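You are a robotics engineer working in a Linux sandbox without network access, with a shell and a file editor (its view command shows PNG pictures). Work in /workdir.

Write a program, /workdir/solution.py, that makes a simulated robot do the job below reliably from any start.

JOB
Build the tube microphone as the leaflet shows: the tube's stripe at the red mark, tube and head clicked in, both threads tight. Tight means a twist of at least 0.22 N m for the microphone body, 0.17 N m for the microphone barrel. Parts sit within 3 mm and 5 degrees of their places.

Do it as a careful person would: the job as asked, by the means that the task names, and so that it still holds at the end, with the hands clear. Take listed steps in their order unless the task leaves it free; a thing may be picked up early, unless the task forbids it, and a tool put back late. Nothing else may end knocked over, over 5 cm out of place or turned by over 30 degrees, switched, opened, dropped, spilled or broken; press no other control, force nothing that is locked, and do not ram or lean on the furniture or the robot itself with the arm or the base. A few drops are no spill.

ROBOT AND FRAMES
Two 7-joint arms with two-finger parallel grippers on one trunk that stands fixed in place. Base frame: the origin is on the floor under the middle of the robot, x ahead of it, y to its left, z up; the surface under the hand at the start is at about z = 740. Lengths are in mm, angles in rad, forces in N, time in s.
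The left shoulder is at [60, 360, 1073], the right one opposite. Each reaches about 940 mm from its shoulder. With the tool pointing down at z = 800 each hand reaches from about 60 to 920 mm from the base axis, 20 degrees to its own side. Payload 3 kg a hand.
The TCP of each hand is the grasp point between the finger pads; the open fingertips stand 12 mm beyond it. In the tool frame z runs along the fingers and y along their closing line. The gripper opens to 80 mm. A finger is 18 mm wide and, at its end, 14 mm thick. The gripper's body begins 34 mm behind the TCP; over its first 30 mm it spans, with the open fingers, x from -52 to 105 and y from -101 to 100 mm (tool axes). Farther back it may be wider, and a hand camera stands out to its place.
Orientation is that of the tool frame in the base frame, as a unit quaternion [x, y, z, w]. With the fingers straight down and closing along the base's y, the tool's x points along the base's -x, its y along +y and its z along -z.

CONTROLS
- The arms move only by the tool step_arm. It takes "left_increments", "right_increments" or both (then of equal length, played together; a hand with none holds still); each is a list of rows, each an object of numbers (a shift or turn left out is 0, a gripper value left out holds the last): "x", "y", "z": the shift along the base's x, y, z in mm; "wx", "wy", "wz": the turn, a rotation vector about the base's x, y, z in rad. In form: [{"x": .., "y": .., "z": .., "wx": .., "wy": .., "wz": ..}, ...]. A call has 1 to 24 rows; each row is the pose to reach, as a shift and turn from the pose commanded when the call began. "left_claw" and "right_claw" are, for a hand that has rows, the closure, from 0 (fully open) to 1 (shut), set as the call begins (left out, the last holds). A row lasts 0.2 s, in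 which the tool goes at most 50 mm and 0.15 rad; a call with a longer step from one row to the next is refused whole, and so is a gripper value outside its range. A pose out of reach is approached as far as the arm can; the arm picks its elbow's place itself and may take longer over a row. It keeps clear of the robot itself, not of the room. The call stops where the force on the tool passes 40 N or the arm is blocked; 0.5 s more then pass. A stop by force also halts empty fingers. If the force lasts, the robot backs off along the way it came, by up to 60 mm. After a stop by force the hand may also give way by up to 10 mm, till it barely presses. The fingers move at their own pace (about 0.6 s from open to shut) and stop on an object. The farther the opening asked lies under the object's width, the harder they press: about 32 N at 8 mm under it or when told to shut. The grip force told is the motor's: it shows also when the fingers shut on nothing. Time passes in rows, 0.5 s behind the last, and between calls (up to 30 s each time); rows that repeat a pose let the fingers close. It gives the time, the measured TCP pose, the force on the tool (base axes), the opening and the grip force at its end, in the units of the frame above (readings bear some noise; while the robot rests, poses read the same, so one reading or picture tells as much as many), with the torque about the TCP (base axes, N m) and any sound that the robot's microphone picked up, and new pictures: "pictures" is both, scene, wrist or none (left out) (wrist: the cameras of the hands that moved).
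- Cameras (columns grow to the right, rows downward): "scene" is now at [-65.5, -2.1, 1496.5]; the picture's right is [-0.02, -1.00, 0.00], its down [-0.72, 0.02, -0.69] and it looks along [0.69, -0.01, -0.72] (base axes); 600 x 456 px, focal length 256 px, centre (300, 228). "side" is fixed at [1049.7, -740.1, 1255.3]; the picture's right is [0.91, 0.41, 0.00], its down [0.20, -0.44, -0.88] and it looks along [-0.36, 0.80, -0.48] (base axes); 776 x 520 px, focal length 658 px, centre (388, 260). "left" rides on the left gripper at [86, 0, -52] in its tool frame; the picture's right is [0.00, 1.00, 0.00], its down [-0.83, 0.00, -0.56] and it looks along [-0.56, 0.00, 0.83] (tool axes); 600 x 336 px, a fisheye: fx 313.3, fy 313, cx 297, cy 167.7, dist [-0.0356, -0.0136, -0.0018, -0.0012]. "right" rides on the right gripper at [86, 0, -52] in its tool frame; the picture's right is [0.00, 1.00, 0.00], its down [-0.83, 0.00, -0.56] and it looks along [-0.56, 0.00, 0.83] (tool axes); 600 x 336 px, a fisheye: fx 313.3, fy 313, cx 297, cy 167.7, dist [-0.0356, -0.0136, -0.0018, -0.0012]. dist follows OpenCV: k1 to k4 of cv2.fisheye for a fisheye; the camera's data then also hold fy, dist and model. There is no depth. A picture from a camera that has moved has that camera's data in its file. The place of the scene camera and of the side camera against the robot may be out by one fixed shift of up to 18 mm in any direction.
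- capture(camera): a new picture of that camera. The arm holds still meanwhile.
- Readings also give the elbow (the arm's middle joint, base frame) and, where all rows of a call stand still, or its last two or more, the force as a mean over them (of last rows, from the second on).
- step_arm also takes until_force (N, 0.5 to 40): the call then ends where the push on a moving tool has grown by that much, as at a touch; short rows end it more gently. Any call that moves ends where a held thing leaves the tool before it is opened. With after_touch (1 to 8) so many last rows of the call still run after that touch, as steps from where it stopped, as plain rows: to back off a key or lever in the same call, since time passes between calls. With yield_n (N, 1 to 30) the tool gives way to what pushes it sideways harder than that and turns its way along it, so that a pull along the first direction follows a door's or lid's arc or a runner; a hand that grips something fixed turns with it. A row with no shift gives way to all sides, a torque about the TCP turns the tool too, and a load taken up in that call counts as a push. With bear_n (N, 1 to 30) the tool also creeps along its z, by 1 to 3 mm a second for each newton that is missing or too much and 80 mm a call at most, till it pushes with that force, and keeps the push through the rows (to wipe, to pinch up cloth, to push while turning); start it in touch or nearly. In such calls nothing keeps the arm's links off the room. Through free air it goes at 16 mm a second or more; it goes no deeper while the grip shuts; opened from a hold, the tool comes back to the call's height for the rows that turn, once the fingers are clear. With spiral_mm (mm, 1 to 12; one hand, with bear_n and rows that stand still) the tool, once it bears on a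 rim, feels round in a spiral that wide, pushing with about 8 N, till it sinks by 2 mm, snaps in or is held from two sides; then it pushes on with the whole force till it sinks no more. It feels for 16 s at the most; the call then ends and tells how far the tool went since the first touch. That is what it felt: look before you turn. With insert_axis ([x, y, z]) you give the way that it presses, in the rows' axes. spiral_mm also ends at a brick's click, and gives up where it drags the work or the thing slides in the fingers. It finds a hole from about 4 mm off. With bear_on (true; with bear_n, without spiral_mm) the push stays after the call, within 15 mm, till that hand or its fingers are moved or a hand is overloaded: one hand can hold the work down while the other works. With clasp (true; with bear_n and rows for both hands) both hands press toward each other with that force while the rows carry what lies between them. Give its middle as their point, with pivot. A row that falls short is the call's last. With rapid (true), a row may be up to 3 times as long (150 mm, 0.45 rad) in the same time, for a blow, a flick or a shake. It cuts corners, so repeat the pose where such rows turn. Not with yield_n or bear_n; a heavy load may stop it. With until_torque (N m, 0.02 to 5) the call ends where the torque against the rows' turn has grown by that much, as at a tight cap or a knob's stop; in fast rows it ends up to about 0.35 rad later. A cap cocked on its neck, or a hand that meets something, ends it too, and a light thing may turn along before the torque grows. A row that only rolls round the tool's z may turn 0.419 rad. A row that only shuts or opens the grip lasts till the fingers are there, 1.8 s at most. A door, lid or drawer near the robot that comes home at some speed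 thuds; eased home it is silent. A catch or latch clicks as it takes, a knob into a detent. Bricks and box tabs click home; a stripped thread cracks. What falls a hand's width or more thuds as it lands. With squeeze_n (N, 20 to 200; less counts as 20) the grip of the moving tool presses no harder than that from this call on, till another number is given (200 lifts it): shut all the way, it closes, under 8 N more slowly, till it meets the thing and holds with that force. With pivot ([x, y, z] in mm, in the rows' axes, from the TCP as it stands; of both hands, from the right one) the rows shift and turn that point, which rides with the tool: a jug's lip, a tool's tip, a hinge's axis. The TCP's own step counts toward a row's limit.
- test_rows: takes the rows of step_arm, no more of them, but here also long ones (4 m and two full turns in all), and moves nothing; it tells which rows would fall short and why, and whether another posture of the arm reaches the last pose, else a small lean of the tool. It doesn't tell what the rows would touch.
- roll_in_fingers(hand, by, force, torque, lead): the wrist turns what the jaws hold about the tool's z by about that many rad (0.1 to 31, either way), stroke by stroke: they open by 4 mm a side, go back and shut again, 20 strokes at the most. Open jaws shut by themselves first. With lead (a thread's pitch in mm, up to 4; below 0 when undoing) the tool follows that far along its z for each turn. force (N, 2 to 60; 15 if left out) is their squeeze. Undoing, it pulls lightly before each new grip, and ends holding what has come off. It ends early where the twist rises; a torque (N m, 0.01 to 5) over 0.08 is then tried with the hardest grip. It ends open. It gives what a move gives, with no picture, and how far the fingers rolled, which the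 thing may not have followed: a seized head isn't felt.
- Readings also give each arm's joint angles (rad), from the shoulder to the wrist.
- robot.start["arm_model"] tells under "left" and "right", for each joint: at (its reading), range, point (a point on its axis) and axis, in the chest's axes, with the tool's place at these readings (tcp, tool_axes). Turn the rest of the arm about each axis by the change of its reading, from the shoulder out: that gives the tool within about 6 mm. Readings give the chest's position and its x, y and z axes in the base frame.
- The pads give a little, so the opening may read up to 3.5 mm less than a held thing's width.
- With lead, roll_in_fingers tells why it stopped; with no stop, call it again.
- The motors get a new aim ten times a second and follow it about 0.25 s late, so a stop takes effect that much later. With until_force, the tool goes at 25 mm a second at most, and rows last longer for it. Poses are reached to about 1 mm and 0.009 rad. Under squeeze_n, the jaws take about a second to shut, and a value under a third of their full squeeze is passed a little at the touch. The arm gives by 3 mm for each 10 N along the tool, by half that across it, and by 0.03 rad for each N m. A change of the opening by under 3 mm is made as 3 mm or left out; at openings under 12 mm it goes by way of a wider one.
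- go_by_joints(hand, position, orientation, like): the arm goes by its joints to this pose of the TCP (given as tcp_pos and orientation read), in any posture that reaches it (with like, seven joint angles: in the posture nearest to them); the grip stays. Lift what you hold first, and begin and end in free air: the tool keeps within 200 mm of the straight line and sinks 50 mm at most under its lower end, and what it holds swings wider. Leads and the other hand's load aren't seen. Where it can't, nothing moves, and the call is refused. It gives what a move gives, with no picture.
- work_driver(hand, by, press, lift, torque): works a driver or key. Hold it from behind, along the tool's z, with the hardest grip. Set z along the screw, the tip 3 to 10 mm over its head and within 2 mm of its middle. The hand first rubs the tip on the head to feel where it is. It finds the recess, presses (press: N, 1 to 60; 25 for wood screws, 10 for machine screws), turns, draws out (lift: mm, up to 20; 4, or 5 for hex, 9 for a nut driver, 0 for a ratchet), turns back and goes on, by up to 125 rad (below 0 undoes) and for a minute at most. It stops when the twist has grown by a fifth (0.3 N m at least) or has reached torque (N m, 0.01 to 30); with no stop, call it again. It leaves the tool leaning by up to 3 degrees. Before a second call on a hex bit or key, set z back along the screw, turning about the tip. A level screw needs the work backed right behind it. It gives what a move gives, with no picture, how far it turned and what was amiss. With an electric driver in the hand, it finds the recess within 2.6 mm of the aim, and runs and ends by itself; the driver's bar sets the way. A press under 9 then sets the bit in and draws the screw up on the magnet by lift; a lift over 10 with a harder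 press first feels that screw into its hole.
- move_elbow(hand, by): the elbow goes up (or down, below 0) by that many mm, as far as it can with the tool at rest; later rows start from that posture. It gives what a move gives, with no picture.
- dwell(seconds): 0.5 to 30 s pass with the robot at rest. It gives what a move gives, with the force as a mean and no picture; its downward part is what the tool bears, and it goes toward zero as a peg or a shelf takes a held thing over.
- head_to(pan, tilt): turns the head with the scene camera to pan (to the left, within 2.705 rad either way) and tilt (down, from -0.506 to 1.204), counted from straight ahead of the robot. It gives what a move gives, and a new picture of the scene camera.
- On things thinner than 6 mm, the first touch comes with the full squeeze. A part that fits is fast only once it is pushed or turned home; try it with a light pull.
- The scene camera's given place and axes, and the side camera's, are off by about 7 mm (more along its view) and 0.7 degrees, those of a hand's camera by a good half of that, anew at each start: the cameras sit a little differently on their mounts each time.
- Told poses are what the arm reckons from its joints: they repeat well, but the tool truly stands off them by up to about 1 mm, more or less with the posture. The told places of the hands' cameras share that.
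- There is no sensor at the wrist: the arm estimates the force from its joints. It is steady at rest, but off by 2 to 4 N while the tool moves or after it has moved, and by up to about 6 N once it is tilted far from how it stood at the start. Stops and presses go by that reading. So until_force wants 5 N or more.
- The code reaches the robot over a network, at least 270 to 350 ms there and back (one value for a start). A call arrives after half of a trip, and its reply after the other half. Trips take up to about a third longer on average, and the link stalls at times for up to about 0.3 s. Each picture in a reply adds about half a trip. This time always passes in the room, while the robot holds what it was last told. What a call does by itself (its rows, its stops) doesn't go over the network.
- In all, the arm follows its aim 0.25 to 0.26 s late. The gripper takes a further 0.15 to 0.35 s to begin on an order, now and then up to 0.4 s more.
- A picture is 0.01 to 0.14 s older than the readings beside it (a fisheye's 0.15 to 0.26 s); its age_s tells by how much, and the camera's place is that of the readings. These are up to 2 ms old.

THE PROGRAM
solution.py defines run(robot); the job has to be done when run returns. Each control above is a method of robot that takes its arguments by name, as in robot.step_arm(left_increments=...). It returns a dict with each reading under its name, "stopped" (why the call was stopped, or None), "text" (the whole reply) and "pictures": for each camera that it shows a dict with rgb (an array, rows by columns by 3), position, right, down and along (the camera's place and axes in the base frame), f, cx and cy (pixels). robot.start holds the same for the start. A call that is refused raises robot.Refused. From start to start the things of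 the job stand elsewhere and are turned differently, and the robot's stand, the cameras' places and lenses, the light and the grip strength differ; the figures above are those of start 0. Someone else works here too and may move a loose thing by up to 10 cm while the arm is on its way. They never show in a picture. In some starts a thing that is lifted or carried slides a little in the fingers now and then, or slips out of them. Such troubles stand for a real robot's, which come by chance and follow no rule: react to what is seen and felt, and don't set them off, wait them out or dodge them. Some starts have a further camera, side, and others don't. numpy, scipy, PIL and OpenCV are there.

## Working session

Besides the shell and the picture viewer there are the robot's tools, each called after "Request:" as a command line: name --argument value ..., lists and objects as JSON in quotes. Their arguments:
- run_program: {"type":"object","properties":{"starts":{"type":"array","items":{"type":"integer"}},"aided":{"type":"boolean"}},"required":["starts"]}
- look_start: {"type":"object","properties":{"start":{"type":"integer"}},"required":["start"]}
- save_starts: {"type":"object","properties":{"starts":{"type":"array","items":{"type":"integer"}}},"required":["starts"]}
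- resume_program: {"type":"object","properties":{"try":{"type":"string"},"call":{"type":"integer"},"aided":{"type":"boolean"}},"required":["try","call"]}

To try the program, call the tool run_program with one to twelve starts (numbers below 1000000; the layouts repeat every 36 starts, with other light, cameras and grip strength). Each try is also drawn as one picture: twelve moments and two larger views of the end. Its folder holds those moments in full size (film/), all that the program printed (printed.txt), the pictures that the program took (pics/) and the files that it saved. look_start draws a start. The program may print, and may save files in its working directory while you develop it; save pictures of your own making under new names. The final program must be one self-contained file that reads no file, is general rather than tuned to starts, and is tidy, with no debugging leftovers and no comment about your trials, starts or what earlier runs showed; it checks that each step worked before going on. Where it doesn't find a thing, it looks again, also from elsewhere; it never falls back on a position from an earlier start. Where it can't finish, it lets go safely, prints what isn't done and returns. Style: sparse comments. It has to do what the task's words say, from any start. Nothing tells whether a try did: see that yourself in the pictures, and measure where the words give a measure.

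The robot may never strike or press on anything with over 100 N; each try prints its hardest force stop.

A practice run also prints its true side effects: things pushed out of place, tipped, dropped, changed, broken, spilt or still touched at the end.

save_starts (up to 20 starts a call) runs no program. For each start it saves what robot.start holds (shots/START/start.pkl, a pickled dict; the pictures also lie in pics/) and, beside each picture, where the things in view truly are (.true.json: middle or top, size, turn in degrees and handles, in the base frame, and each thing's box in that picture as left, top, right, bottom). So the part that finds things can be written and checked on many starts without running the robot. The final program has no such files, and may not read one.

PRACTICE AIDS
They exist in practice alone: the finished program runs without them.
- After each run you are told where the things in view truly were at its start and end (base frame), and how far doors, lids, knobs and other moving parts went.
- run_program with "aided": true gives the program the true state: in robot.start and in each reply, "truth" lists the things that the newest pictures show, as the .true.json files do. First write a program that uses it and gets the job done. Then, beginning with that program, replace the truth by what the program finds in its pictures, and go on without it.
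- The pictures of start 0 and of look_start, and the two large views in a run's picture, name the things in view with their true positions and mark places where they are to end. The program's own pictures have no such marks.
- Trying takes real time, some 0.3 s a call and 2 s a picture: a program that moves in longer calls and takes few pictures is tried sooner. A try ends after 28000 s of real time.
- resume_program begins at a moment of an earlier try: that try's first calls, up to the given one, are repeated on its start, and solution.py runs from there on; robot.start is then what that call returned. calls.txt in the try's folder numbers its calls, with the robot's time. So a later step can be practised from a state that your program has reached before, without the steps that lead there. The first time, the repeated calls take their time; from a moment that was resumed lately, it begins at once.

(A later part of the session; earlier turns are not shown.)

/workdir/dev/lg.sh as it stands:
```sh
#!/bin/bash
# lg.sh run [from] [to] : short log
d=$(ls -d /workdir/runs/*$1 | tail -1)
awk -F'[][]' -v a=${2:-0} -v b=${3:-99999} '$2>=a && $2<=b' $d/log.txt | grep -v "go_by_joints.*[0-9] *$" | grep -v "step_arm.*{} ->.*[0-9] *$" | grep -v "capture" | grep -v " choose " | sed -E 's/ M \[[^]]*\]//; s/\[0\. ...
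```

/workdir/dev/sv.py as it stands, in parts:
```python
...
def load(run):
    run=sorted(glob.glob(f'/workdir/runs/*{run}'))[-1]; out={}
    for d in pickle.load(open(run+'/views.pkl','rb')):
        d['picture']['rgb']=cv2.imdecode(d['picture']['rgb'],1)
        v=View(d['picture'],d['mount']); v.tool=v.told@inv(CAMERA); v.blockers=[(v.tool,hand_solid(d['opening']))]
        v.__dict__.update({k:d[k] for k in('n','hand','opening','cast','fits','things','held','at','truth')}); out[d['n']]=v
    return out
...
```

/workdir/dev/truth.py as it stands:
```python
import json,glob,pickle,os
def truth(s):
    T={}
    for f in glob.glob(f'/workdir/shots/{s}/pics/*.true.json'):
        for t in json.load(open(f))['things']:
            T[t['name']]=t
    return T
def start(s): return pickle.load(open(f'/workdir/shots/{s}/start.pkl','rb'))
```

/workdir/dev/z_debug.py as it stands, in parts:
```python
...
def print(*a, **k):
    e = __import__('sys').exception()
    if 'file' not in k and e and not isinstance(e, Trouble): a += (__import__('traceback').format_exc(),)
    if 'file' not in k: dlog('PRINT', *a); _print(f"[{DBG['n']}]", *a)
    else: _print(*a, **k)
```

```bash
cd /workdir/dev; cat ../runs/*038_start196/printed.txt | head -40; W=220 ./lg.sh 038_start196 60 110
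```

```text
[91] Trouble with the foot: stopped in row 2 (right hand): the force on the tool passed its limit at 40 N (the readings are from after the stop); the commanded pose is now the measured one.
[242] Trouble with the tube: the tube has swung in the fingers.
[258] Trouble with the tube: the fingers didn't get hold of the tube.
[277] Trouble with the tube: the fingers didn't get hold of the tube.
[320] Trouble with the tube: the fingers didn't get hold of the tube.
[340] Trouble with the tube: the fingers didn't get hold of the tube.
[346] Trouble with the tube: the tube has swung in the fingers.
[372] Trouble with the tube: the tube has swung in the fingers.
[392] Trouble with the tube: the fingers didn't get hold of the tube.
[392] Stopped: the tube couldn't be put in place.
[413] Stopped: the fingers didn't get hold of the tube.
[413] Not fitted: tube, ring, barrel, head, shield.
[413] calls 413 real 1355
[61] fit group <lambda> 0.78 at [ 742.82 -208.92 739.62] moved [ 0.87 -0.25 -0.38] [-0. 0. 0.01]
[61] sight_work [ 742.82 -208.92 739.62] hd -70 tilt 0 TRUE foot [743.0, -209.0, 762.0] yaw -70.0 tilt 0 z [740.0, 785.0]
[64] fit group <lambda> 0.75 at [ 743.4 -208.21 740.1 ] moved [-0.47 0.79 0.1 ] [-0. 0. 0.13]
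[64] sight_work [ 743.4 -208.21 740.1 ] hd -70 tilt 0 TRUE foot [743.0, -209.0, 762.0] yaw -70.0 tilt 0 z [740.0, 785.0]
[68] t164 step_arm right [ -0. 0. -25. 0. 0. 0.] {'until_force': 12} -> [ 760.8 -258.3 774.2] F [-1. 0.2 0.2] w 33.9 0.0 
[69] t166 step_arm right {'right_claw': 0.93} -> [ 760.8 -258.3 774.3] F [-0.8 0.3 0.8] w 18.0 37.3 
[72] t170 step_arm right {'right_claw': 0.57} -> [ 755.4 -247.6 774.4] F [0.5 0.9 0.3] w 33.9 0.0 
[74] fit group <lambda> 0.82 at [ 738.26 -197.59 739.73] moved [ 6.27 -1.26 -0.27] [-0. -0. -0.42]
[74] sight_work [ 738.26 -197.59 739.73] hd -71 tilt 0 TRUE foot [738.0, -199.0, 762.0] yaw -71.0 tilt 0 z [740.0, 785.0]
[74] foot_course [ 738.26 -197.59 739.73] hd -71 tilt 0 -> [(1, 6, '[ 782.49 -153.25 739.73] hd -19 tilt 0'), (1, 12, '[722.02 -58.03 739.73] hd 84 tilt 0')]
[75] t195 step_arm right {'right_claw': 0.47} -> [ 755.2 -240.6 836.2] F [-0.3 0.1 -0.4] w 42.0 0.0 
[77] fit group <lambda> 0.92 at [ 737.45 -198.24 739.73] moved [ 0.34 -0.98 -0.27] [-0. 0. 0.1]
[77] sight_work [ 737.45 -198.24 739.73] hd -71 tilt 0 TRUE foot [738.0, -199.0, 762.0] yaw -71.0 tilt 0 z [740.0, 785.0]
[80] fit group <lambda> 0.84 at [ 737.89 -198.64 740.19] moved [0.52 0.28 0.19] [-0. -0. -0.12]
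[80] sight_work [ 737.89 -198.64 740.19] hd -71 tilt 0 TRUE foot [738.0, -199.0, 762.0] yaw -71.0 tilt 0 z [740.0, 785.0]
[84] t208 step_arm right [ -0. -0. -25. 0. 0. 0.] {'until_force': 12} -> [ 755.1 -248.6 774. ] F [ 1.2 0.1 -0.2] w 42.0 0.1 
[85] t210 step_arm right {'right_claw': 0.82} -> [ 755.2 -248.5 773.6] F [ 1.9 0. -0.4] w 26.1 37.1 
[89] t215 step_arm right [14.13 12.18 -0. 0. 0. 0.15] {} -> [ 796. -227. 773.6] F [-4.5 -1.5 -0.9] w 26.1 37.2 stopped in row 2 (right hand): the force on the tool passed its limit at 40 N (the readings are from after th
[90] t217 step_arm right {'right_claw': 0.47} -> [ 796. -227. 773.5] F [-1.1 0.2 -1.5] w 42.0 0.0 
[91] PRINT Trouble with the foot: stopped in row 2 (right hand): the force on the tool passed its limit at 40 N (the readings are from after the stop); the commanded pose is now the measured one.
```

```bash
cd /workdir/dev; W=220 ./lg.sh 038_start196 185 300; cat sv.py Tcolour.py Tdbg.py
```

```text
[188] fit body <lambda> 0.94 at [ 741.79 -164.06 813.57] moved [-0.46 0.03 0.16] [-0. -0. 0.]
[188] has_swung right False body at [ 0.44 0.14 20.16] z [ 0. -0. -1.] TRUE body [741.0, -165.0, 838.0] yaw -49.0 tilt 0 z [814.0, 862.0]
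[188] fit group <lambda> 0.76 at [ 761.88 -187.14 739.7 ] moved [ 0.23 0.62 -0.3 ] [0. 0. 0.05]
[188] sight_work [ 761.88 -187.14 739.7 ] hd -49 tilt 0 TRUE foot [761.0, -187.0, 762.0] yaw -49.0 tilt 0 z [740.0, 785.0]
[190] fit body <lambda> 0.96 at [ 742.02 -165.18 795.09] moved [ 0.15 0.02 -0.12] [-0. -0. -0.]
[190] has_swung right False body at [ 0.29 0.12 20.04] z [ 0. -0. -1.] TRUE body [742.0, -166.0, 819.0] yaw -49.0 tilt 0 z [795.0, 844.0]
[190] fit group <lambda> 0.71 at [ 761.9 -186.77 739.76] moved [-0.27 0.26 -0.24] [ 0. -0. -0.02]
[190] sight_work [ 761.9 -186.77 739.76] hd -49 tilt 0 TRUE foot [761.0, -187.0, 762.0] yaw -49.0 tilt 0 z [740.0, 785.0]
[192] fit body <lambda> 0.96 at [ 741.51 -163.43 789.54] moved [-0.05 -0.01 0.05] [-0. -0. 0.]
[192] has_swung right False body at [ 0.34 0.13 20.09] z [ 0. -0. -1.] TRUE body [742.0, -164.0, 814.0] yaw -49.0 tilt 0 z [789.0, 838.0]
[192] fit group <lambda> 0.75 at [ 761.52 -186.79 740. ] moved [-0.24 -0.3 -0. ] [-0. -0. -0.07]
[192] sight_work [ 761.52 -186.79 740. ] hd -49 tilt 0 TRUE foot [761.0, -187.0, 762.0] yaw -49.0 tilt 0 z [740.0, 785.0]
[194] t426 step_arm right [ 0. 0. -18. 0. 0. 0.] {'until_force': 7} -> [ 740.8 -165. 799. ] F [ 0.3 0.7 -1.8] w 51.9 37.2 stopped in row 5 (right hand): felt; 
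[194] height right body 5.8
[194] height right body 5.8
[195] t489 roll_in_fingers right {'by': 15.71, 'force': 15, 'torque': 0.35, 'lead': 1.5} -> [ 740.4 -165. 795.6] F [ 0.2 0.8 -0.6] w 65.8 0.0 fingers rolled: 15.708 strokes: 7
[196] t539 roll_in_fingers right {'by': 15.71, 'force': 15, 'torque': 0.35, 'lead': 1.5} -> [ 740.3 -163.6 793.2] F [ 0.4 -0.8 -0.6] w 66.4 0.0 fingers rolled: 9.564 strokes: 6 stopped: the twist at the wrist rose to the
[203] t549 step_arm right {'squeeze_n': 25, 'right_claw': 1.0} -> [ 740.5 -163.7 792.8] F [-1.6 0.3 -0.9] w 51.9 22.0 
[218] t569 step_arm right {'right_claw': 0.15} -> [ 740.8 -163.7 793.1] F [-0.7 -0.3 -0.8] w 67.9 0.0 
[218] tighten right True [0.07, 0.03, 0.08, 0.05, 0.07, 0.62, 0.13, 0.55, 0.27, 0.29, 0.38, 0.31, 0.17, 0.48, 0.69, 0.13, 0.32, 0.56, 0.8]
[220] fit group <lambda> 0.83 at [ 761.01 -187.6 739.49] moved [ 0.27 -0.92 -0.51] [-0. 0. 0.16]
[220] sight_work [ 761.01 -187.6 739.49] hd -48 tilt 0 TRUE foot [760.0, -187.0, 762.0] yaw -49.0 tilt 0 z [740.0, 785.0]
[220] fit body <genexpr> 0.74 at [ 740.39 -164.94 772.48] moved [-0.59 0.06 -0.02] [ 0.02 -0.14 0. ]
[220] fit body <genexpr> 0.74 at [ 740.2 -165.07 772.79] moved [-0.78 -0.08 -3.7 ] [-0.03 -0.04 -0. ]
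[220] fit body <genexpr> 0.57 at [ 739.7 -165.61 775.05] moved [-1.28 -0.61 -5.44] [ 0.43 -0.35 0. ]
[220] stands_at body 0.3 TRUE body [740.0, -165.0, 797.0] yaw -74.0 tilt 0 z [773.0, 821.0]
[220] fit body find_mark 0.74 at [ 740.29 -165. 772.55] moved [ 0.09 0.08 -0.24] [ 0. -0. -0.]
[220] fit body find_mark 0.85 at [ 740.28 -165. 772.69] moved [-0.01 0. 0.14] [-0. 0. 0.34]
[220] DONE body True TRUE body [740.0, -165.0, 797.0] yaw -74.0 tilt 0 z [773.0, 821.0]
[220] CHECKPOINT tube
[223] t580 step_arm left {'left_claw': 0.39} -> [ 399.9 519.8 1129.8] F [ 1.2 -1.5 -0.2] w 49.3 0.0 
[228] spot tube True [752.73 185.61 757.57] hd 124 tilt 96
[231] best tube q 0.45 [752.51 186.06 758.12] hd 124 tilt 96
[231] spot tube True [753.56 184.74 757.94] hd 124 tilt 96
[235] t601 step_arm left [ 1.44 -2.07 -24.87 0. 0. 0. ] {'until_force': 12} -> [749.1 190.4 757.4] F [ 0.8 -1.2 0.4] w 49.3 0.1 
[236] t603 step_arm left {'left_claw': 0.74} -> [749.1 190.7 757.4] F [ 0.8 -1.1 0.4] w 31.6 36.6 
[241] t614 step_arm right {'right_claw': 0.46} -> [ 400.1 -519.6 1130.1] F [-1.6 -0.4 -1.1] w 42.9 0.1 
[242] fit tube <lambda> 0.46 at [570.5 127.2 834.41] moved [-1.39 -0.02 -0.17] [-0. 0. -0.]
[242] has_swung left True tube at [-1.14 -0.01 5.95] z [-0.7 -0. 0.72] TRUE tube [569.0, 109.0, 848.0] yaw 73.0 tilt 49 z [810.0, 887.0]
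[242] PRINT Trouble with the tube: the tube has swung in the fingers.
[247] fit tube <lambda> 0.60 at [750.15 -71.51 873.06] moved [-0.38 0.04 0.62] [ 0. -0. 0.]
[247] has_swung left False tube at [-1.29 -0.05 5.24] z [-0.7 -0. 0.72] TRUE tube [750.0, -78.0, 894.0] yaw 79.0 tilt 3 z [857.0, 931.0]
[250] fit tube watch 0.31 at [749.61 -72.42 871.22] moved [ 1.85 -0.54 0.88] [-0. 0.65 -0. ]
[252] fit tube watch 0.45 at [751.39 -72.25 871.19] moved [1.88 1.24 0.7 ] [ 0. 0.91 -0. ]
[255] t637 step_arm right [ 0.02 17.93 -17.42 0. 0. 0. ] {'until_force': 12} -> [750.9 -99.7 897.6] F [-0.3 -1. -0.6] w 42.9 0.0 
[256] t639 step_arm right {'right_claw': 0.81} -> [ 750.9 -100.8 898. ] F [-2. -4. -1.1] w 15.1 0.7 
[257] t641 step_arm right {'right_claw': 0.46} -> [ 750.9 -100.3 897.8] F [ 0. -0.9 -1.3] w 43.2 0.1 
[258] PRINT Trouble with the tube: the fingers didn't get hold of the tube.
[264] fit tube <lambda> 0.64 at [ 570.58 -172.26 871.02] moved [1.35 0.05 0.55] [ 0. -0. 0.]
[264] has_swung left False tube at [-2.65 -0.1 5.78] z [-0.7 -0. 0.72] TRUE tube [570.0, -178.0, 892.0] yaw 79.0 tilt 4 z [854.0, 929.0]
[268] fit tube watch 0.43 at [ 569.87 -173.61 868.61] moved [ 2.43 -0.7 1.31] [ 0. 0.4 -0. ]
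[270] fit tube watch 0.43 at [ 569.44 -172.66 869.27] moved [ 1.75 -1.13 0.38] [0. 1.73 0. ]
[273] t669 step_arm right [ 0.02 18.21 -17.13 0. 0. 0. ] {'until_force': 12} -> [ 569.7 -199.6 896.3] F [-1. -0.5 -2.2] w 43.2 0.1 
[274] t671 step_arm right {'right_claw': 0.81} -> [ 570.4 -202.2 896.5] F [-0.7 -0.6 -1.4] w 14.5 0.2 stopped in row 3 (right hand): the held thing left the tool; 
[275] t672 step_arm right [-1.12 2.22 -0.74 0. -0. -0. ] {'right_claw': 0.81} -> [ 569.5 -201.2 895.8] F [ 1.2 -3.1 -0.5] w 14.8 1.2 
[276] t674 step_arm right {'right_claw': 0.46} -> [ 569.3 -199.9 896. ] F [-0.6 -0.7 -1.1] w 42.9 0.1 
[277] PRINT Trouble with the tube: the fingers didn't get hold of the tube.
"""sv.py run_dir n1 n2 ... : show logged views with fits. n:x0,y0,x1,y1 crops"""
exec(open('/workdir/dev/dv.py').read())
def load(run):
    run=sorted(glob.glob(f'/workdir/runs/*{run}'))[-1]; out={}
    for d in pickle.load(open(run+'/views.pkl','rb')):
        d['picture']['rgb']=cv2.imdecode(d['picture']['rgb'],1)
        v=View(d['picture'],d['mount']); v.tool=v.told@inv(CAMERA); v.blockers=[(v.tool,hand_solid(d['opening']))]
        v.__dict__.update({k:d[k] for k in('n','hand','opening','cast','fits','things','held','at','truth')}); out[d['n']]=v
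    return out
def show(v,box=None,s=1,fits=True,gamma=0.7):
    im=(255*(v.picture['rgb'][...,::-1]/255)**gamma).astype('uint8')
    x0,y0,x1,y1=box or (0,0,*v.size)
    im=cv2.resize(im[y0:y1,x0:x1],None,fx=s,fy=s,interpolation=cv2.INTER_CUBIC)
    last={}
    for f in v.fits if fits else ():
        k=f[0],f[4]
        if f[4]!='settle' or k not in last or f[2]>last[k][2]: last[k]=f
    for i,f in enumerate(last.values()):
        for u in f[3]: cv2.circle(im,tuple(int(k) for k in ((u-(x0,y0)+.5)*s-.5)*16),10,[(0,255,255),(255,0,255),(255,255,0)][i%3],-1,cv2.LINE_AA,4)
    return im
if __name__=='__main__':
    os.system('rm -f /tmp/a.png')
    ims=[];lab=[];box=None;s=1;cols=2;fits=True
    for a in sys.argv[1:]:
        if a.startswith('r'): V=load('start'+a[1:] if '_' not in a else a[1:])
        elif a.startswith('b'): box=tuple(map(int,a[1:].split(','))) if a[1:] else None
        elif a.startswith('s'): s=float(a[1:])
        elif a.startswith('c'): cols=int(a[1:])
        elif a=='n': fits=not fits
        else: ims.append(show(V[int(a)],box,s,fits)); lab.append(a)
    mont(ims,cols,labels=lab)
exec(open('/workdir/dev/sv.py').read().split("if __name__")[0]); exec(open('/workdir/dev/off.py').read().split("if __name__")[0].split('\n',1)[1])
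def sets():
    for f in sorted(glob.glob('/workdir/runs/*/views.pkl')):
        d=os.path.dirname(f)
        if glob.glob(d+'/cp_*_foot.pkl'): yield os.path.basename(d)
def survey(run):
    V=list(load(run).values())[:8]; V={h:[v for v in V if v.hand==h] for h in HANDS}
    for h in HANDS:
        c=mat_colour(V[h]); find_mount(V[h])
        for v in V[h]: v.cast=c
    return V['left']+V['right']
if __name__=='__main__':
  for run in sets():
    s=int(run.split('start')[1]); W=world(s%36); V=survey(run); out=[]
    for name,colour,pts in (('rack','wood',lattice((-40,-20,20,40),(-15,15),(20,),0)[:,:3]),('foot','black',lattice((-65,0,20),(-35,35),(19,),0)[:,:3]),('foot','steel',lattice((47,58),(-10,10),(38,),0)[:,:3]),('ring','red',circle(16.5,12,8)[0])):
        for h in HANDS:
            t=[]
            for v in V:
                if v.hand==h:
                    P=put(W.things[name],pts); uv=v.project(P); ok=v.within(uv)&seen(P,v.eye,[*W.known(name),*v.blockers])
                    t+=list((sample(v.logs,uv)[ok]-v.cast)@TONES)
            out.append(' '.join(f'{x:5.2f}' for x in np.median(t,0)) if len(t)>2 else ' '*17)
    print(run[-8:],' | '.join(out),flush=True)
exec(open('/workdir/dev/Tcolour.py').read().split("\nif __name__=='__main__':\n  for run")[0])
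FEAT=Group(*SHAPES['foot'].solids[2:])
for run in list(sets())[int(sys.argv[1])::2]:
    if run[:3] not in('020','022','038'): continue
    s=int(run.split('start')[1]); W=world(s%36); V=survey(run); out=[]
    for name in('foot','rack'):
      S=Search(name,V,W.known(name,'shield') if name=='foot' else [(W.things['leaflet'],SHAPES['leaflet'])])
      for a in (0,np.pi):
        T=W.things[name]@spin(Z,a); Q,q=S.settle(T); sh=fit(SHAPES[name],Q,V,(.5,.5,.01,1e-4,1e-4,1e-3),others=S.others)[1]
        f=fit(FEAT,Q,V,(.5,.5,.01,1e-4,1e-4,1e-3),others=S.others)[1] if name=='foot' else fit(SHAPES['shield'],Q@RACKED,V,STANDING)[1]
        out.append(f'q{q:.2f} m{S.match(Q):.2f} s{sh:.2f} f{f:.2f}')
    print(s,' | '.join(out),flush=True)
```

```bash
cd /workdir/dev; python3 sv.py r038_start196 c2 s1.3 228 231 242 247 250 252; grep -n "^\[2[2-4][0-9]\]" ../runs/*038_start196/log.txt | grep -i "choose\|TRUE" | cut -c1-200; python3 - <<'E'
exec(open('/workdir/dev/sv.py').read().split("if __name__")[0])
V=load('038_start196')
for n in (228,231,242,247): print(n,V[n].truth.get('microphone tube'))
E
```

```text
1296:[220]    sight_work [ 761.01 -187.6   739.49] hd -48 tilt 0 TRUE foot [760.0, -187.0, 762.0] yaw -49.0 tilt 0 z [740.0, 785.0]
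1300:[220]    stands_at body 0.3 TRUE body [740.0, -165.0, 797.0] yaw -74.0 tilt 0 z [773.0, 821.0]
1303:[220] DONE body True TRUE body [740.0, -165.0, 797.0] yaw -74.0 tilt 0 z [773.0, 821.0]
1305:[220]    choose tube left w33 cost 0.00
1314:[228]    spot tube True [752.73 185.61 757.57] hd 124 tilt 96
1319:[231]    spot tube True [753.56 184.74 757.94] hd 124 tilt 96
1332:[242]    has_swung left True tube at [-1.14 -0.01  5.95] z [-0.7  -0.    0.72] TRUE tube [569.0, 109.0, 848.0] yaw 73.0 tilt 49 z [810.0, 887.0]
1340:[247]    has_swung left False tube at [-1.29 -0.05  5.24] z [-0.7  -0.    0.72] TRUE tube [750.0, -78.0, 894.0] yaw 79.0 tilt 3 z [857.0, 931.0]
228 {'name': 'microphone tube', 'centre': [739.0, 202.0, 756.0], 'size': [33.0, 33.0, 72.0], 'yaw': -174.0, 'tilt': 96, 'foot_top_z': [732.0, 779.0]}
231 {'name': 'microphone tube', 'centre': [739.0, 202.0, 756.0], 'size': [33.0, 33.0, 72.0], 'yaw': -174.0, 'tilt': 96, 'foot_top_z': [732.0, 779.0]}
242 {'name': 'microphone tube', 'centre': [569.0, 109.0, 848.0], 'size': [33.0, 33.0, 72.0], 'yaw': 73.0, 'tilt': 49, 'foot_top_z': [810.0, 887.0]}
247 {'name': 'microphone tube', 'centre': [750.0, -78.0, 894.0], 'size': [33.0, 33.0, 72.0], 'yaw': 79.0, 'tilt': 3, 'foot_top_z': [857.0, 931.0]}
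```

View /tmp/a.png

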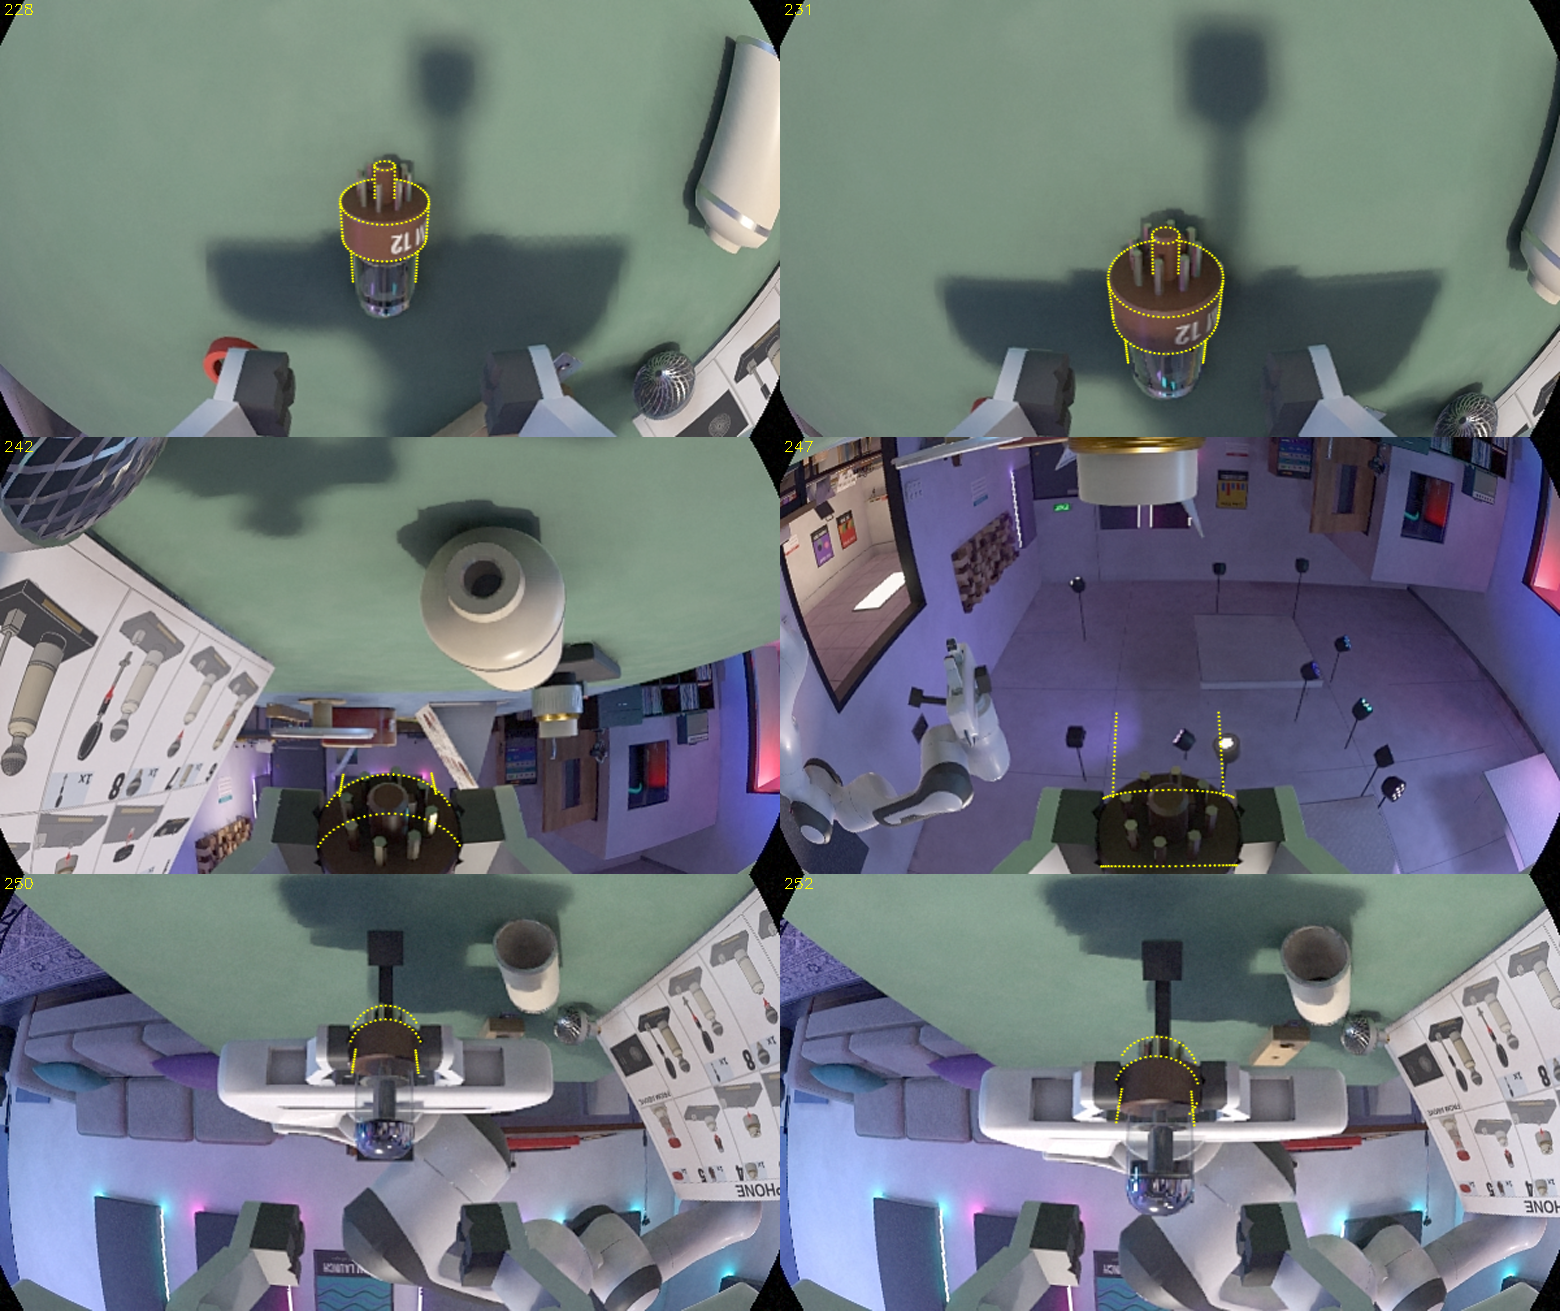

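```bash
cd /workdir/runs; ls | tail -60 | tr '\n' ' '; echo; grep -H "has_swung [a-z]* True" */log.txt | sed -E 's/ +/ /g' | cut -c1-230; grep -c "has_swung" */log.txt | grep -v ":0" | tr '\n' ' '; grep -h "slipped\|swung" */printed.txt | sed -E 's/^\[[0-9]+\] //' | sort | uniq -c
```

```text
009_start42 009_start43 009_start47 009_start49 009_start53 009_start61 010_start83 010_start97 011_start83 012_start83 013_start83 014_start83 015_start83 016_start83 017_start83 018_start83 019_start83 020_start108 020_start109 020_start110 020_start111 020_start112 020_start113 021_start113 022_start144 022_start145 022_start147 022_start148 022_start150 022_start151 022_start152 022_start153 023_start150 024_start145 025_start145 026_start145 027_start145 028_start145 029_start145 030_start145 031_start145 032_start153 033_start153 034_start153 035_start153 036_start153 037_start22 038_start192 038_start195 038_start196 038_start199 038_start200 038_start201 038_start202 038_start204 038_start206 038_start209 038_start212 038_start215 039_start212 
038_start195/log.txt:[218] has_swung left True tube at [ 2.45 0.07 41.26] z [ 0.6 0. -0.8] TRUE tube [501.0, 313.0, 780.0] yaw -90.0 tilt 96 z [757.0, 804.0]
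038_start196/log.txt:[242] has_swung left True tube at [-1.14 -0.01 5.95] z [-0.7 -0. 0.72] TRUE tube [569.0, 109.0, 848.0] yaw 73.0 tilt 49 z [810.0, 887.0]
038_start196/log.txt:[346] has_swung left True tube at [-1.1 0.16 11.27] z [-0.99 -0. 0.15] TRUE tube [690.0, -176.0, 891.0] yaw 79.0 tilt 7 z [853.0, 929.0]
038_start196/log.txt:[372] has_swung left True tube at [-3.53 -0.07 8.57] z [-0.68 0. 0.73] TRUE tube [749.0, 112.0, 846.0] yaw 74.0 tilt 48 z [807.0, 885.0]
038_start192/log.txt:30 038_start195/log.txt:9 038_start196/log.txt:17 038_start199/log.txt:28 038_start200/log.txt:22 038_start201/log.txt:28 038_start202/log.txt:33 038_start204/log.txt:11 038_start206/log.txt:29 038_start209/log.txt:27 038_start212/log.txt:49 038_start215/log.txt:27       2 Trouble with the body: the body has slipped out of the fingers.
      2 Trouble with the foot: the foot has slipped out of the fingers.
      4 Trouble with the head: the head has slipped out of the fingers.
      1 Trouble with the ring: the ring has slipped out of the fingers.
      1 Trouble with the tube: the tube has slipped out of the fingers.
      3 Trouble with the tube: the tube has swung in the fingers.
      1 Trouble with the washer: the washer has slipped out of the fingers.
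      3 the foot has slipped out of the fingers
```

```bash
cd /workdir/dev; cat Tslide.py off.py dv.py | head -120; nproc
```

```text
exec(open('sv.py').read().split("if __name__")[0])
NM={'foot':'microphone foot','washer':'shock washer','ring':'tube damper ring','body':'microphone body','tube':'microphone tube','barrel':'microphone barrel','head':'capsule head','shield':'pop shield'}
for run in sys.argv[1:]:
    try: V=load(run)
    except Exception as e: print(run,e); continue
    last=None; row=[]
    for n,v in V.items():
        if not v.held: continue
        holder=next(iter(v.held)); name,grip=v.held[holder]; t=v.truth.get(NM[name])
        if not t: continue
        c=put(inv(v.at[holder]),t['centre'])
        if last!=(name,holder):
            if row: print(run[-3:],last,' '.join(row))
            row=[]; last=(name,holder); pc=None
        if pc is None or np.linalg.norm(c-pc)>1.5: row.append(f'{n}:{c.round(0).astype(int).tolist()}'); pc=c
    if row: print(run[-3:],last,' '.join(row))
exec(open('/workdir/dev/dv.py').read())
import time
class R:
    Refused=Exception
def world(s):
    r=R(); r.start=start(s); j=Hands(r); t=truth(s)
    for n in('foot','washer','ring','leaflet','body'):
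        if NAMES[n] in t: j.things[n]=tpose(t[NAMES[n]])
    j.things['shield']=tpose(t[NAMES['shield']])@shift(z=2); j.things['rack']=j.things['shield']@shift(-62,0,-2)@spin(Z,np.pi)
    for n,mid,dy in(('tube',22,-61),('barrel',52,180),('head',-11,180)):
        k=t[NAMES[n]]; h=pickle.load(open('/workdir/dev/headings.pkl','rb')).get((s,n),d2r(k['yaw']+dy))
        j.things[n]=lie(*k['centre'],h,d2r(k['tilt']))@shift(z=-mid)
    return j
if __name__=='__main__':
  for s in range(int(sys.argv[1]),36,2):
    j=world(s); out=[]; t0=time.time()
    for n in('foot','washer','body','tube','ring','barrel','head','shield'):
        c=j.choose(n,side_grasps(n) if n in SIDE_GRIP else end_grasps(n))
        if not c and n in ROUND:
            c=j.choose(n,any_grasps(n,j.things[n])); k='fetch'
            if not c: c=j.choose(n,any_grasps(n,j.things[n]),8); k='TIGHT'
            out.append(f"{n} {k} w{c.grasp.width} {c.grasp.cost:.2f}" if c else n+' NONE')
        elif not c: out.append(n+' NONE')
        elif n=='shield' and c.grasp.cost>0: out.append(f"{n} {c.grasp.cost:.2f}")
        if n!='foot': del j.things[n]
    if out: print(s,round(time.time()-t0),' | '.join(out),flush=True)
import sys,glob,pickle,json,os
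sys.path.insert(0,'/workdir/dev')
from mont import *
from truth import truth,start
for _f in sorted(glob.glob('/workdir/dev/[a-y]_*.py')): exec(compile(open(_f).read(),_f,'exec'))
np.set_printoptions(precision=2,suppress=True,linewidth=170)
def draw(v,things,s=3,box=None,gamma=0.6,others=()):
    im=(255*(v.picture['rgb'][...,::-1]/255)**gamma).astype('uint8')
    uvs=[v.project(put(T,visible_outline(v,sh,T,others)[0])) for T,sh in things]
    if box is None: x0,y0,x1,y1=0,0,*v.size
    elif isinstance(box,int):
        c=v.project(things[0][0][:3,3]) if not len(uvs[0]) else (uvs[0].min(0)+uvs[0].max(0))/2
        x0=int(np.clip(c[0]-box/2,0,v.size[0]-box)); y0=int(np.clip(c[1]-box/2,0,v.size[1]-box)); x1,y1=x0+box,y0+box
    else: x0,y0,x1,y1=box
    im=cv2.resize(im[y0:y1,x0:x1],None,fx=s,fy=s,interpolation=cv2.INTER_CUBIC)
    for uv in uvs:
        for u in uv: cv2.circle(im,tuple(int(k) for k in ((u-(x0,y0)+.5)*s-.5)*16),12,(0,255,255),-1,cv2.LINE_AA,4)
    return im
from scipy.optimize import minimize
d2r=np.radians
def survey_views(start_no):
    f=sorted(glob.glob(f'/workdir/runs/*start{start_no}/survey.pkl'))[-1]
    V={'left':[],'right':[],'scene':[]}
    for h,p,o in pickle.load(open(f,'rb')):
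        v=View(p); v.hand=h
        if h!='scene': v.tool=v.told@inv(CAMERA); v.blockers=[(v.tool,hand_solid(o))]; v.opening=o
        V[h].append(v)
    return V
def tpose(t,dyaw=0): return shift(t['centre'][0],t['centre'][1],740)@spin(Z,d2r(t['yaw']+dyaw))
def edge_score(shape,T,views,w=0.6):
    s=[]
    for v in views:
        p,n=visible_outline(v,shape,T)
        if len(p):
            uv=v.project(put(T,p)); s.append(np.sqrt(np.minimum(contrast(sample(v.logs,uv+w*n)-sample(v.logs,uv-w*n)),0.3)))
    return np.concatenate(s).mean() if s else 0
def tune(make,params,items,span=2.0,rounds=2,keys=None):
    """items: [[T,views,freedom]]"""
    params=dict(params)
    for r in range(rounds):
        for k in keys or params:
            xs=params[k]+np.linspace(-span,span,13)
            sc=np.array([np.mean([edge_score(make(**{**params,k:x}),T,vs) for T,vs,_ in items]) for x in xs])
            i=int(np.clip(sc.argmax(),1,11)); den=sc[i-1]+sc[i+1]-2*sc[i]
            params[k]=round(float(xs[i]+np.clip((sc[i-1]-sc[i+1])/(2*den-1e-12),-1,1)*(xs[1]-xs[0])),2)
        for it in items: it[0]=fit(make(**params),it[0],it[1],it[2])[0]
        span*=0.5
    return params
def triang(obs):
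    """obs: [(view,(u,v))]"""
    from scipy.optimize import least_squares
    r=least_squares(lambda p:np.concatenate([v.project(p)-uv for v,uv in obs]),obs[0][0].eye+200*obs[0][0].T[:3,2]); return r.x,abs(r.fun).max()
NAMES={'foot':'microphone foot','washer':'shock washer','ring':'tube damper ring','body':'microphone body','tube':'microphone tube','barrel':'microphone barrel','head':'capsule head','shield':'pop shield','leaflet':'leaflet'}
FLAT=[20,20,1e-3,1e-5,1e-5,1]
def close_views(s):
    f=sorted(glob.glob(f'/workdir/runs/*start{s}/close.pkl'))[-1]; out=[]
    for n,h,p,o,t in pickle.load(open(f,'rb')):
        v=View(p); v.hand=h; v.tool=v.told@inv(CAMERA); v.blockers=[(v.tool,hand_solid(o))]; v.opening=o; v.part={b:a for a,b in NAMES.items()}[n]; v.t=t; out.append(v)
    return out
def lie(x,y,z,heading,tilt): return shift(x,y,z)@spin(Z,heading)@spin(Y,tilt)
def true_poses(s,V):
    t=full_truth(s); P={}
    for n in('foot','washer','ring','leaflet'):
        if NAMES[n] in t: P[n]=tpose(t[NAMES[n]])
    P['body']=tpose(t[NAMES['body']],-90); P['shield']=tpose(t[NAMES['shield']])@shift(z=2); P['rack']=P['shield']@shift(-62,0,-2)@spin(Z,np.pi)
    for n,mid,dy in(('tube',22,-61),('barrel',52,180),('head',-11,180)):
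        k=t[NAMES[n]]; hs=[d2r(k['yaw']+dy)] if k['tilt'] in(90,96) else np.arange(0,6.28,.1)
        c=[lie(*k['centre'],h,d2r(k['tilt']))@shift(z=-mid) for h in hs]
        P[n]=max(c,key=lambda T:edge_score(SHAPES[n],T,V,1.)) if len(c)>1 else c[0]
    return P
def full_truth(s):
    t=dict(truth(s%36))
    if glob.glob(f'/workdir/runs/*start{s}/close.pkl'):
        for k,x in pickle.load(open(sorted(glob.glob(f'/workdir/runs/*start{s}/close.pkl'))[-1],'rb'))[0][4].items(): t.setdefault(k,x)
    return t
2
```

```bash
cd /workdir/dev; python3 Tslide.py $(cd ../runs; ls -d 010* 020* 021* 022* 038* ) 2>&1 | awk 'NF>4' | cut -c1-220
```

```text
t83 ('washer', 'left') 54:[1, 0, 6]
t97 ('washer', 'left') 55:[-1, 1, 7]
108 ('washer', 'right') 142:[-1, 0, 5]
108 ('body', 'right') 170:[1, 0, -4]
108 ('tube', 'left') 213:[-13, 0, 2]
108 ('tube', 'right') 229:[1, -2, 16] 233:[-1, -1, 16] 235:[0, 0, 15] 241:[2, 1, 15] 253:[1, 0, 16]
108 ('ring', 'right') 279:[1, 0, 8] 289:[-1, 0, 6]
108 ('barrel', 'right') 336:[-27, 0, 1]
108 ('barrel', 'left') 351:[0, -1, 25] 360:[0, 1, 24]
108 ('head', 'left') 631:[-10, 8, 3]
108 ('head', 'right') 663:[-20, 0, 6]
108 ('head', 'left') 677:[-1, 0, 13] 686:[0, 0, 12]
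108 ('shield', 'left') 712:[0, 1, 102]
109 ('washer', 'right') 71:[-1, 0, 5]
110 ('washer', 'right') 48:[0, 0, 7]
110 ('body', 'right') 129:[0, 0, -4]
110 ('tube', 'left') 176:[-15, 0, 2]
110 ('tube', 'right') 189:[1, -1, 15] 191:[-1, 0, 15] 193:[1, 0, 15]
110 ('ring', 'left') 241:[3, -1, 9]
110 ('barrel', 'right') 273:[-25, 0, 2]
110 ('barrel', 'left') 288:[1, 0, 25] 294:[-1, 0, 24]
110 ('head', 'right') 381:[-20, 0, 1]
110 ('head', 'left') 395:[0, -1, 13]
110 ('shield', 'left') 427:[0, -1, 102]
111 ('washer', 'right') 130:[0, 0, 6]
111 ('body', 'right') 155:[-1, -1, -5]
111 ('tube', 'right') 203:[-13, 0, 2]
111 ('tube', 'left') 217:[4, -1, 15] 219:[4, 1, 15] 223:[2, 3, 16] 227:[-1, 0, 16] 229:[-1, -1, 16] 231:[3, -2, 15] 239:[0, 0, 16]
111 ('ring', 'left') 264:[-2, 1, 7]
111 ('barrel', 'left') 294:[-27, 1, 4]
111 ('barrel', 'right') 307:[0, -1, 25]
111 ('head', 'left') 360:[-20, 2, -3]
111 ('head', 'right') 373:[-1, 1, 13] 381:[0, -1, 12]
111 ('shield', 'left') 422:[-2, 2, 102]
112 ('washer', 'left') 196:[0, 1, 6]
113 ('washer', 'right') 43:[0, -1, 6]
113 ('body', 'right') 68:[0, 0, -3]
113 ('tube', 'right') 119:[-14, -1, 1]
113 ('tube', 'left') 132:[0, -1, 16] 138:[1, 0, 15] 140:[0, -1, 16]
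113 ('ring', 'right') 184:[1, 1, 7]
113 ('barrel', 'right') 222:[-27, 0, 1]
113 ('barrel', 'left') 238:[-1, 0, 25]
113 ('head', 'right') 322:[-11, 0, 3]
113 ('head', 'left') 353:[-20, 1, 5]
113 ('head', 'right') 367:[1, 1, 13] 376:[0, 0, 13]
113 ('shield', 'right') 401:[1, 0, 102]
113 ('ring', 'right') 184:[0, 1, 7]
144 ('washer', 'right') 119:[-1, 0, 6]
144 ('body', 'right') 183:[0, 0, -4]
144 ('tube', 'left') 226:[-13, 0, 1]
144 ('tube', 'right') 242:[2, 0, 17] 250:[0, 0, 18] 256:[0, 1, 17] 258:[2, 0, 17]
144 ('ring', 'right') 292:[2, 0, 8]
144 ('barrel', 'right') 320:[-27, 0, 2]
144 ('barrel', 'left') 336:[-1, -1, 23] 345:[-1, 0, 24]
144 ('head', 'left') 384:[-10, 7, 3]
144 ('head', 'right') 415:[-20, 0, 3]
144 ('head', 'left') 429:[-1, 0, 11]
144 ('shield', 'left') 464:[0, -1, 102]
145 ('washer', 'right') 125:[0, 0, 7]
145 ('body', 'left') 153:[-1, 0, -4]
145 ('tube', 'left') 292:[-14, 0, 0]
145 ('tube', 'right') 305:[2, -1, 16] 315:[1, 1, 16]
145 ('ring', 'left') 360:[-1, 0, 7]
145 ('barrel', 'right') 491:[-25, 0, 1]
145 ('barrel', 'left') 506:[0, -1, 25] 513:[-1, 1, 25]
145 ('head', 'left') 557:[-22, 0, 1]
145 ('head', 'right') 570:[0, 0, 11]
145 ('shield', 'left') 603:[-1, -1, 102]
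147 ('washer', 'right') 132:[-1, 0, 6]
147 ('body', 'right') 158:[1, 0, -4]
147 ('tube', 'right') 198:[-14, 0, 0]
147 ('tube', 'left') 213:[2, 0, 14] 219:[1, 0, 15]
147 ('ring', 'left') 262:[0, 0, 7]
147 ('barrel', 'left') 288:[-27, 0, 5]
147 ('barrel', 'right') 301:[0, 1, 24]
147 ('head', 'left') 361:[-21, 1, -2]
147 ('head', 'right') 374:[0, 1, 14] 380:[0, 0, 12]
147 ('shield', 'left') 408:[-1, 1, 102]
148 ('washer', 'left') 62:[1, 0, 7]
148 ('body', 'right') 91:[0, 1, -4]
148 ('tube', 'left') 133:[-10, 0, 17]
148 ('tube', 'right') 148:[10, -3, 16] 152:[8, 0, 16] 163:[13, 1, 16] 179:[10, 0, 16] 184:[11, -2, 16] 188:[10, -1, 15] 190:[9, 0, 16] 194:[11, 1, 16] 196:[12, 0, 16]
148 ('tube', 'left') 261:[-13, 0, 0]
148 ('tube', 'right') 274:[2, -2, 16] 276:[0, -2, 16] 280:[-1, 0, 16] 282:[0, 2, 16] 284:[2, 2, 16] 288:[2, 0, 16] 296:[0, 1, 16]
148 ('ring', 'left') 327:[0, 0, 8]
148 ('barrel', 'right') 356:[-26, 1, 0]
148 ('barrel', 'left') 369:[0, -1, 25]
148 ('head', 'left') 426:[-20, -1, 2]
148 ('head', 'right') 439:[2, 2, 10] 444:[-1, 1, 11]
148 ('shield', 'left') 473:[1, 0, 102]
150 ('washer', 'left') 52:[-1, -1, 6]
150 ('body', 'left') 78:[1, 1, -4]
150 ('tube', 'right') 121:[-13, -1, 1]
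150 ('tube', 'left') 140:[1, 1, 16] 160:[3, -1, 16] 168:[2, 1, 16] 174:[1, -1, 16]
150 ('ring', 'left') 208:[-1, 0, 8]
150 ('barrel', 'left') 235:[-26, 0, 1]
150 ('barrel', 'right') 248:[-2, 1, 26] 260:[-1, 0, 25]
150 ('head', 'right') 300:[-21, -1, 0]
150 ('head', 'left') 315:[0, 0, 13] 322:[1, 1, 12]
150 ('shield', 'right') 352:[0, -1, 102] 364:[-3, 0, 101] 393:[-1, 0, 100] 407:[-2, 1, 100]
151 ('washer', 'left') 44:[0, 1, 7]
151 ('body', 'left') 69:[0, -1, -4]
151 ('tube', 'left') 114:[-13, 0, 0]
151 ('tube', 'right') 130:[2, 1, 16] 140:[1, -1, 16]
151 ('ring', 'right') 178:[-1, 0, 7]
151 ('barrel', 'right') 231:[-26, 0, 0]
151 ('barrel', 'left') 245:[1, -1, 25]
151 ('head', 'left') 291:[-12, 3, -1]
151 ('head', 'right') 318:[10, 0, 4] 341:[-21, 0, 0]
151 ('head', 'left') 358:[0, 0, 13]
151 ('shield', 'left') 394:[-1, 0, 102] 409:[-1, -1, 102] 418:[-1, 0, 101] 429:[1, 0, 101] 452:[0, -1, 100] 474:[-2, 0, 100]
151 ('shield', 'right') 513:[-1, 0, -1]
152 ('washer', 'right') 41:[0, 1, 6]
152 ('body', 'right') 66:[2, 0, -4]
152 ('tube', 'right') 175:[-12, 0, -1]
152 ('tube', 'left') 189:[3, 2, 18] 193:[1, 1, 17] 197:[1, -1, 17] 199:[2, -2, 17] 201:[3, -1, 18] 211:[1, 1, 17] 229:[3, 1, 18] 231:[1, 1, 18] 235:[1, 0, 18] 239:[2, -1, 17] 245:[3, 1, 17] 250:[1, 0, 17] 254:[2, 1, 18] 
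152 ('ring', 'right') 388:[2, 0, 12] 392:[2, 1, 14]
152 ('barrel', 'right') 430:[-24, 0, -3]
152 ('barrel', 'left') 446:[1, -1, 26] 453:[-1, 0, 25]
152 ('head', 'right') 497:[-20, 0, 0]
152 ('head', 'left') 512:[1, -1, 15] 518:[-1, -1, 13]
152 ('shield', 'right') 550:[1, -1, 101]
192 ('washer', 'right') 42:[0, 0, 6]
192 ('body', 'right') 117:[0, 0, -4]
192 ('tube', 'left') 176:[-14, 0, 1]
192 ('tube', 'right') 191:[1, 1, 15] 196:[2, -1, 15] 206:[2, 1, 15]
192 ('ring', 'left') 247:[0, -2, 8]
192 ('barrel', 'right') 277:[-27, 0, 1]
192 ('barrel', 'left') 291:[-1, -2, 26] 293:[2, -1, 26] 301:[-1, -1, 27]
192 ('head', 'right') 339:[9, -8, -3]
192 ('head', 'left') 390:[-20, 0, 0]
192 ('head', 'right') 402:[1, 0, 12] 461:[-19, 0, 6]
192 ('head', 'left') 478:[-2, -1, 14] 480:[2, -1, 14] 488:[-1, 0, 14]
192 ('shield', 'right') 515:[1, 0, 102]
195 ('washer', 'right') 91:[-5, 0, 7]
195 ('washer', 'left') 122:[2, 2, 9]
195 ('body', 'right') 156:[2, 0, 22]
195 ('body', 'left') 180:[2, 1, -3]
195 ('tube', 'left') 218:[-17, 2, 1] 226:[-16, 0, 1]
196 ('washer', 'left') 138:[-3, 1, 7]
196 ('washer', 'right') 162:[-4, 0, 7]
196 ('body', 'right') 188:[1, 0, -4]
196 ('tube', 'left') 242:[-16, -1, 3] 247:[-16, 0, 4] 268:[-14, 0, 4] 287:[-13, 2, 1] 306:[-11, -1, 4] 334:[-10, 0, 5] 372:[-13, -1, 3] 377:[-14, 0, 4]
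199 ('washer', 'right') 121:[0, 0, 6]
199 ('body', 'right') 147:[1, 1, -3]
199 ('tube', 'left') 189:[-13, 1, 2]
199 ('tube', 'right') 203:[-1, 0, 15] 207:[-1, -1, 16] 213:[-2, 1, 16] 215:[0, 2, 16] 219:[1, 0, 16]
199 ('ring', 'left') 265:[1, 1, 8]
199 ('barrel', 'right') 291:[19, 0, 6] 317:[-27, 1, 1]
199 ('barrel', 'left') 332:[0, 0, 24]
199 ('head', 'left') 385:[-20, 0, 1]
199 ('head', 'right') 399:[0, 0, 12]
199 ('shield', 'left') 441:[0, 1, 102]
200 ('washer', 'left') 179:[-1, -2, 6] 214:[0, 0, 5] 293:[-1, 2, 7] 322:[1, 3, 6]
201 ('washer', 'right') 64:[-2, -1, 5]
201 ('body', 'right') 89:[-1, 0, -3]
201 ('tube', 'left') 143:[-2, -1, 0]
201 ('tube', 'right') 170:[-15, 0, 1]
201 ('tube', 'left') 184:[0, -1, 17] 186:[1, 1, 17] 190:[-1, 0, 16] 194:[2, 0, 17] 202:[1, 2, 17] 212:[0, 0, 16]
201 ('ring', 'left') 238:[-1, 0, 7]
201 ('barrel', 'right') 284:[-26, 0, 0]
201 ('barrel', 'left') 296:[-1, -1, 25] 298:[1, -1, 25]
201 ('head', 'left') 348:[-20, -1, 0]
201 ('head', 'right') 362:[0, 0, 13]
201 ('shield', 'left') 401:[0, 0, 102]
202 ('washer', 'left') 49:[1, 0, 7]
202 ('body', 'left') 75:[1, 1, -4]
202 ('tube', 'right') 116:[1, 0, 0]
202 ('tube', 'left') 144:[-13, 1, 0]
202 ('tube', 'right') 157:[1, -1, 17] 182:[1, 1, 17] 193:[2, -1, 16] 198:[3, 0, 18] 204:[2, -1, 17] 212:[2, 0, 18]
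202 ('ring', 'right') 245:[1, 1, 7]
202 ('barrel', 'left') 275:[-27, 1, -1]
202 ('barrel', 'right') 288:[1, -1, 25]
202 ('head', 'right') 335:[-9, 8, 6]
202 ('head', 'left') 367:[-20, 1, 0]
202 ('head', 'right') 380:[2, 0, 12]
202 ('shield', 'right') 414:[0, 0, 102]
204 ('washer', 'right') 133:[-1, 0, 6]
204 ('body', 'right') 159:[1, 0, -4]
204 ('tube', 'left') 222:[-14, -1, 0]
204 ('tube', 'right') 234:[1, 1, 14] 248:[2, 0, 14] 252:[1, 0, 13] 261:[1, 1, 13]
206 ('washer', 'left') 98:[-2, 0, 6]
206 ('body', 'left') 123:[-1, 1, -4]
206 ('tube', 'right') 166:[-14, 0, 8]
206 ('tube', 'left') 178:[-1, 1, 16] 180:[1, 0, 17] 190:[-1, -1, 17] 196:[1, 0, 17] 204:[0, 0, 16]
206 ('ring', 'left') 233:[-1, 0, 7]
206 ('barrel', 'right') 259:[19, 0, 8] 281:[-26, -1, 3]
206 ('barrel', 'left') 293:[-1, 1, 23] 295:[1, 0, 22]
206 ('head', 'left') 341:[-11, -9, 1]
206 ('head', 'right') 419:[-20, 0, 11]
206 ('head', 'left') 431:[-1, 0, 13] 433:[0, -1, 13]
206 ('shield', 'left') 467:[-2, 0, 103]
209 ('washer', 'left') 83:[-1, 0, 5]
209 ('body', 'left') 110:[-1, 0, -4]
209 ('tube', 'left') 155:[-13, -1, 2]
209 ('tube', 'right') 168:[2, 0, 14]
209 ('ring', 'right') 224:[1, 0, 8]
209 ('barrel', 'left') 254:[-27, 0, 1]
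209 ('barrel', 'right') 266:[1, -1, 25]
209 ('head', 'right') 324:[-20, -1, -3]
209 ('head', 'left') 337:[-1, 0, 14] 339:[-1, -1, 13] 345:[0, 0, 12]
209 ('shield', 'right') 375:[1, 0, 101]
212 ('washer', 'left') 106:[1, -1, 6]
212 ('washer', 'right') 302:[-1, -1, 5] 321:[0, 0, 7] 340:[-1, -1, 6] 617:[-2, 0, 6]
212 ('washer', 'left') 726:[0, 0, 6]
212 ('washer', 'right') 767:[0, 0, 6] 786:[-1, 0, 5] 878:[-2, 1, 6] 897:[0, 1, 6]
212 ('washer', 'left') 938:[-1, 0, 6]
212 ('washer', 'right') 1013:[-1, -1, 6]
212 ('washer', 'left') 1111:[0, 0, 6]
212 ('washer', 'right') 1133:[-1, 0, 6]
212 ('washer', 'left') 1308:[-1, -1, 6]
215 ('washer', 'left') 75:[0, 0, 6]
215 ('body', 'left') 100:[2, 0, -3]
215 ('tube', 'left') 147:[-13, 0, 0]
215 ('tube', 'right') 161:[0, 0, 16] 165:[0, -1, 16] 173:[0, 1, 17] 179:[1, -1, 16]
215 ('ring', 'left') 260:[0, -1, 8]
215 ('barrel', 'left') 287:[-27, 1, 0]
215 ('barrel', 'right') 301:[-1, 0, 25]
215 ('head', 'left') 359:[-21, 0, 0]
215 ('head', 'right') 373:[1, 0, 13]
215 ('shield', 'left') 411:[1, 0, 102]
```

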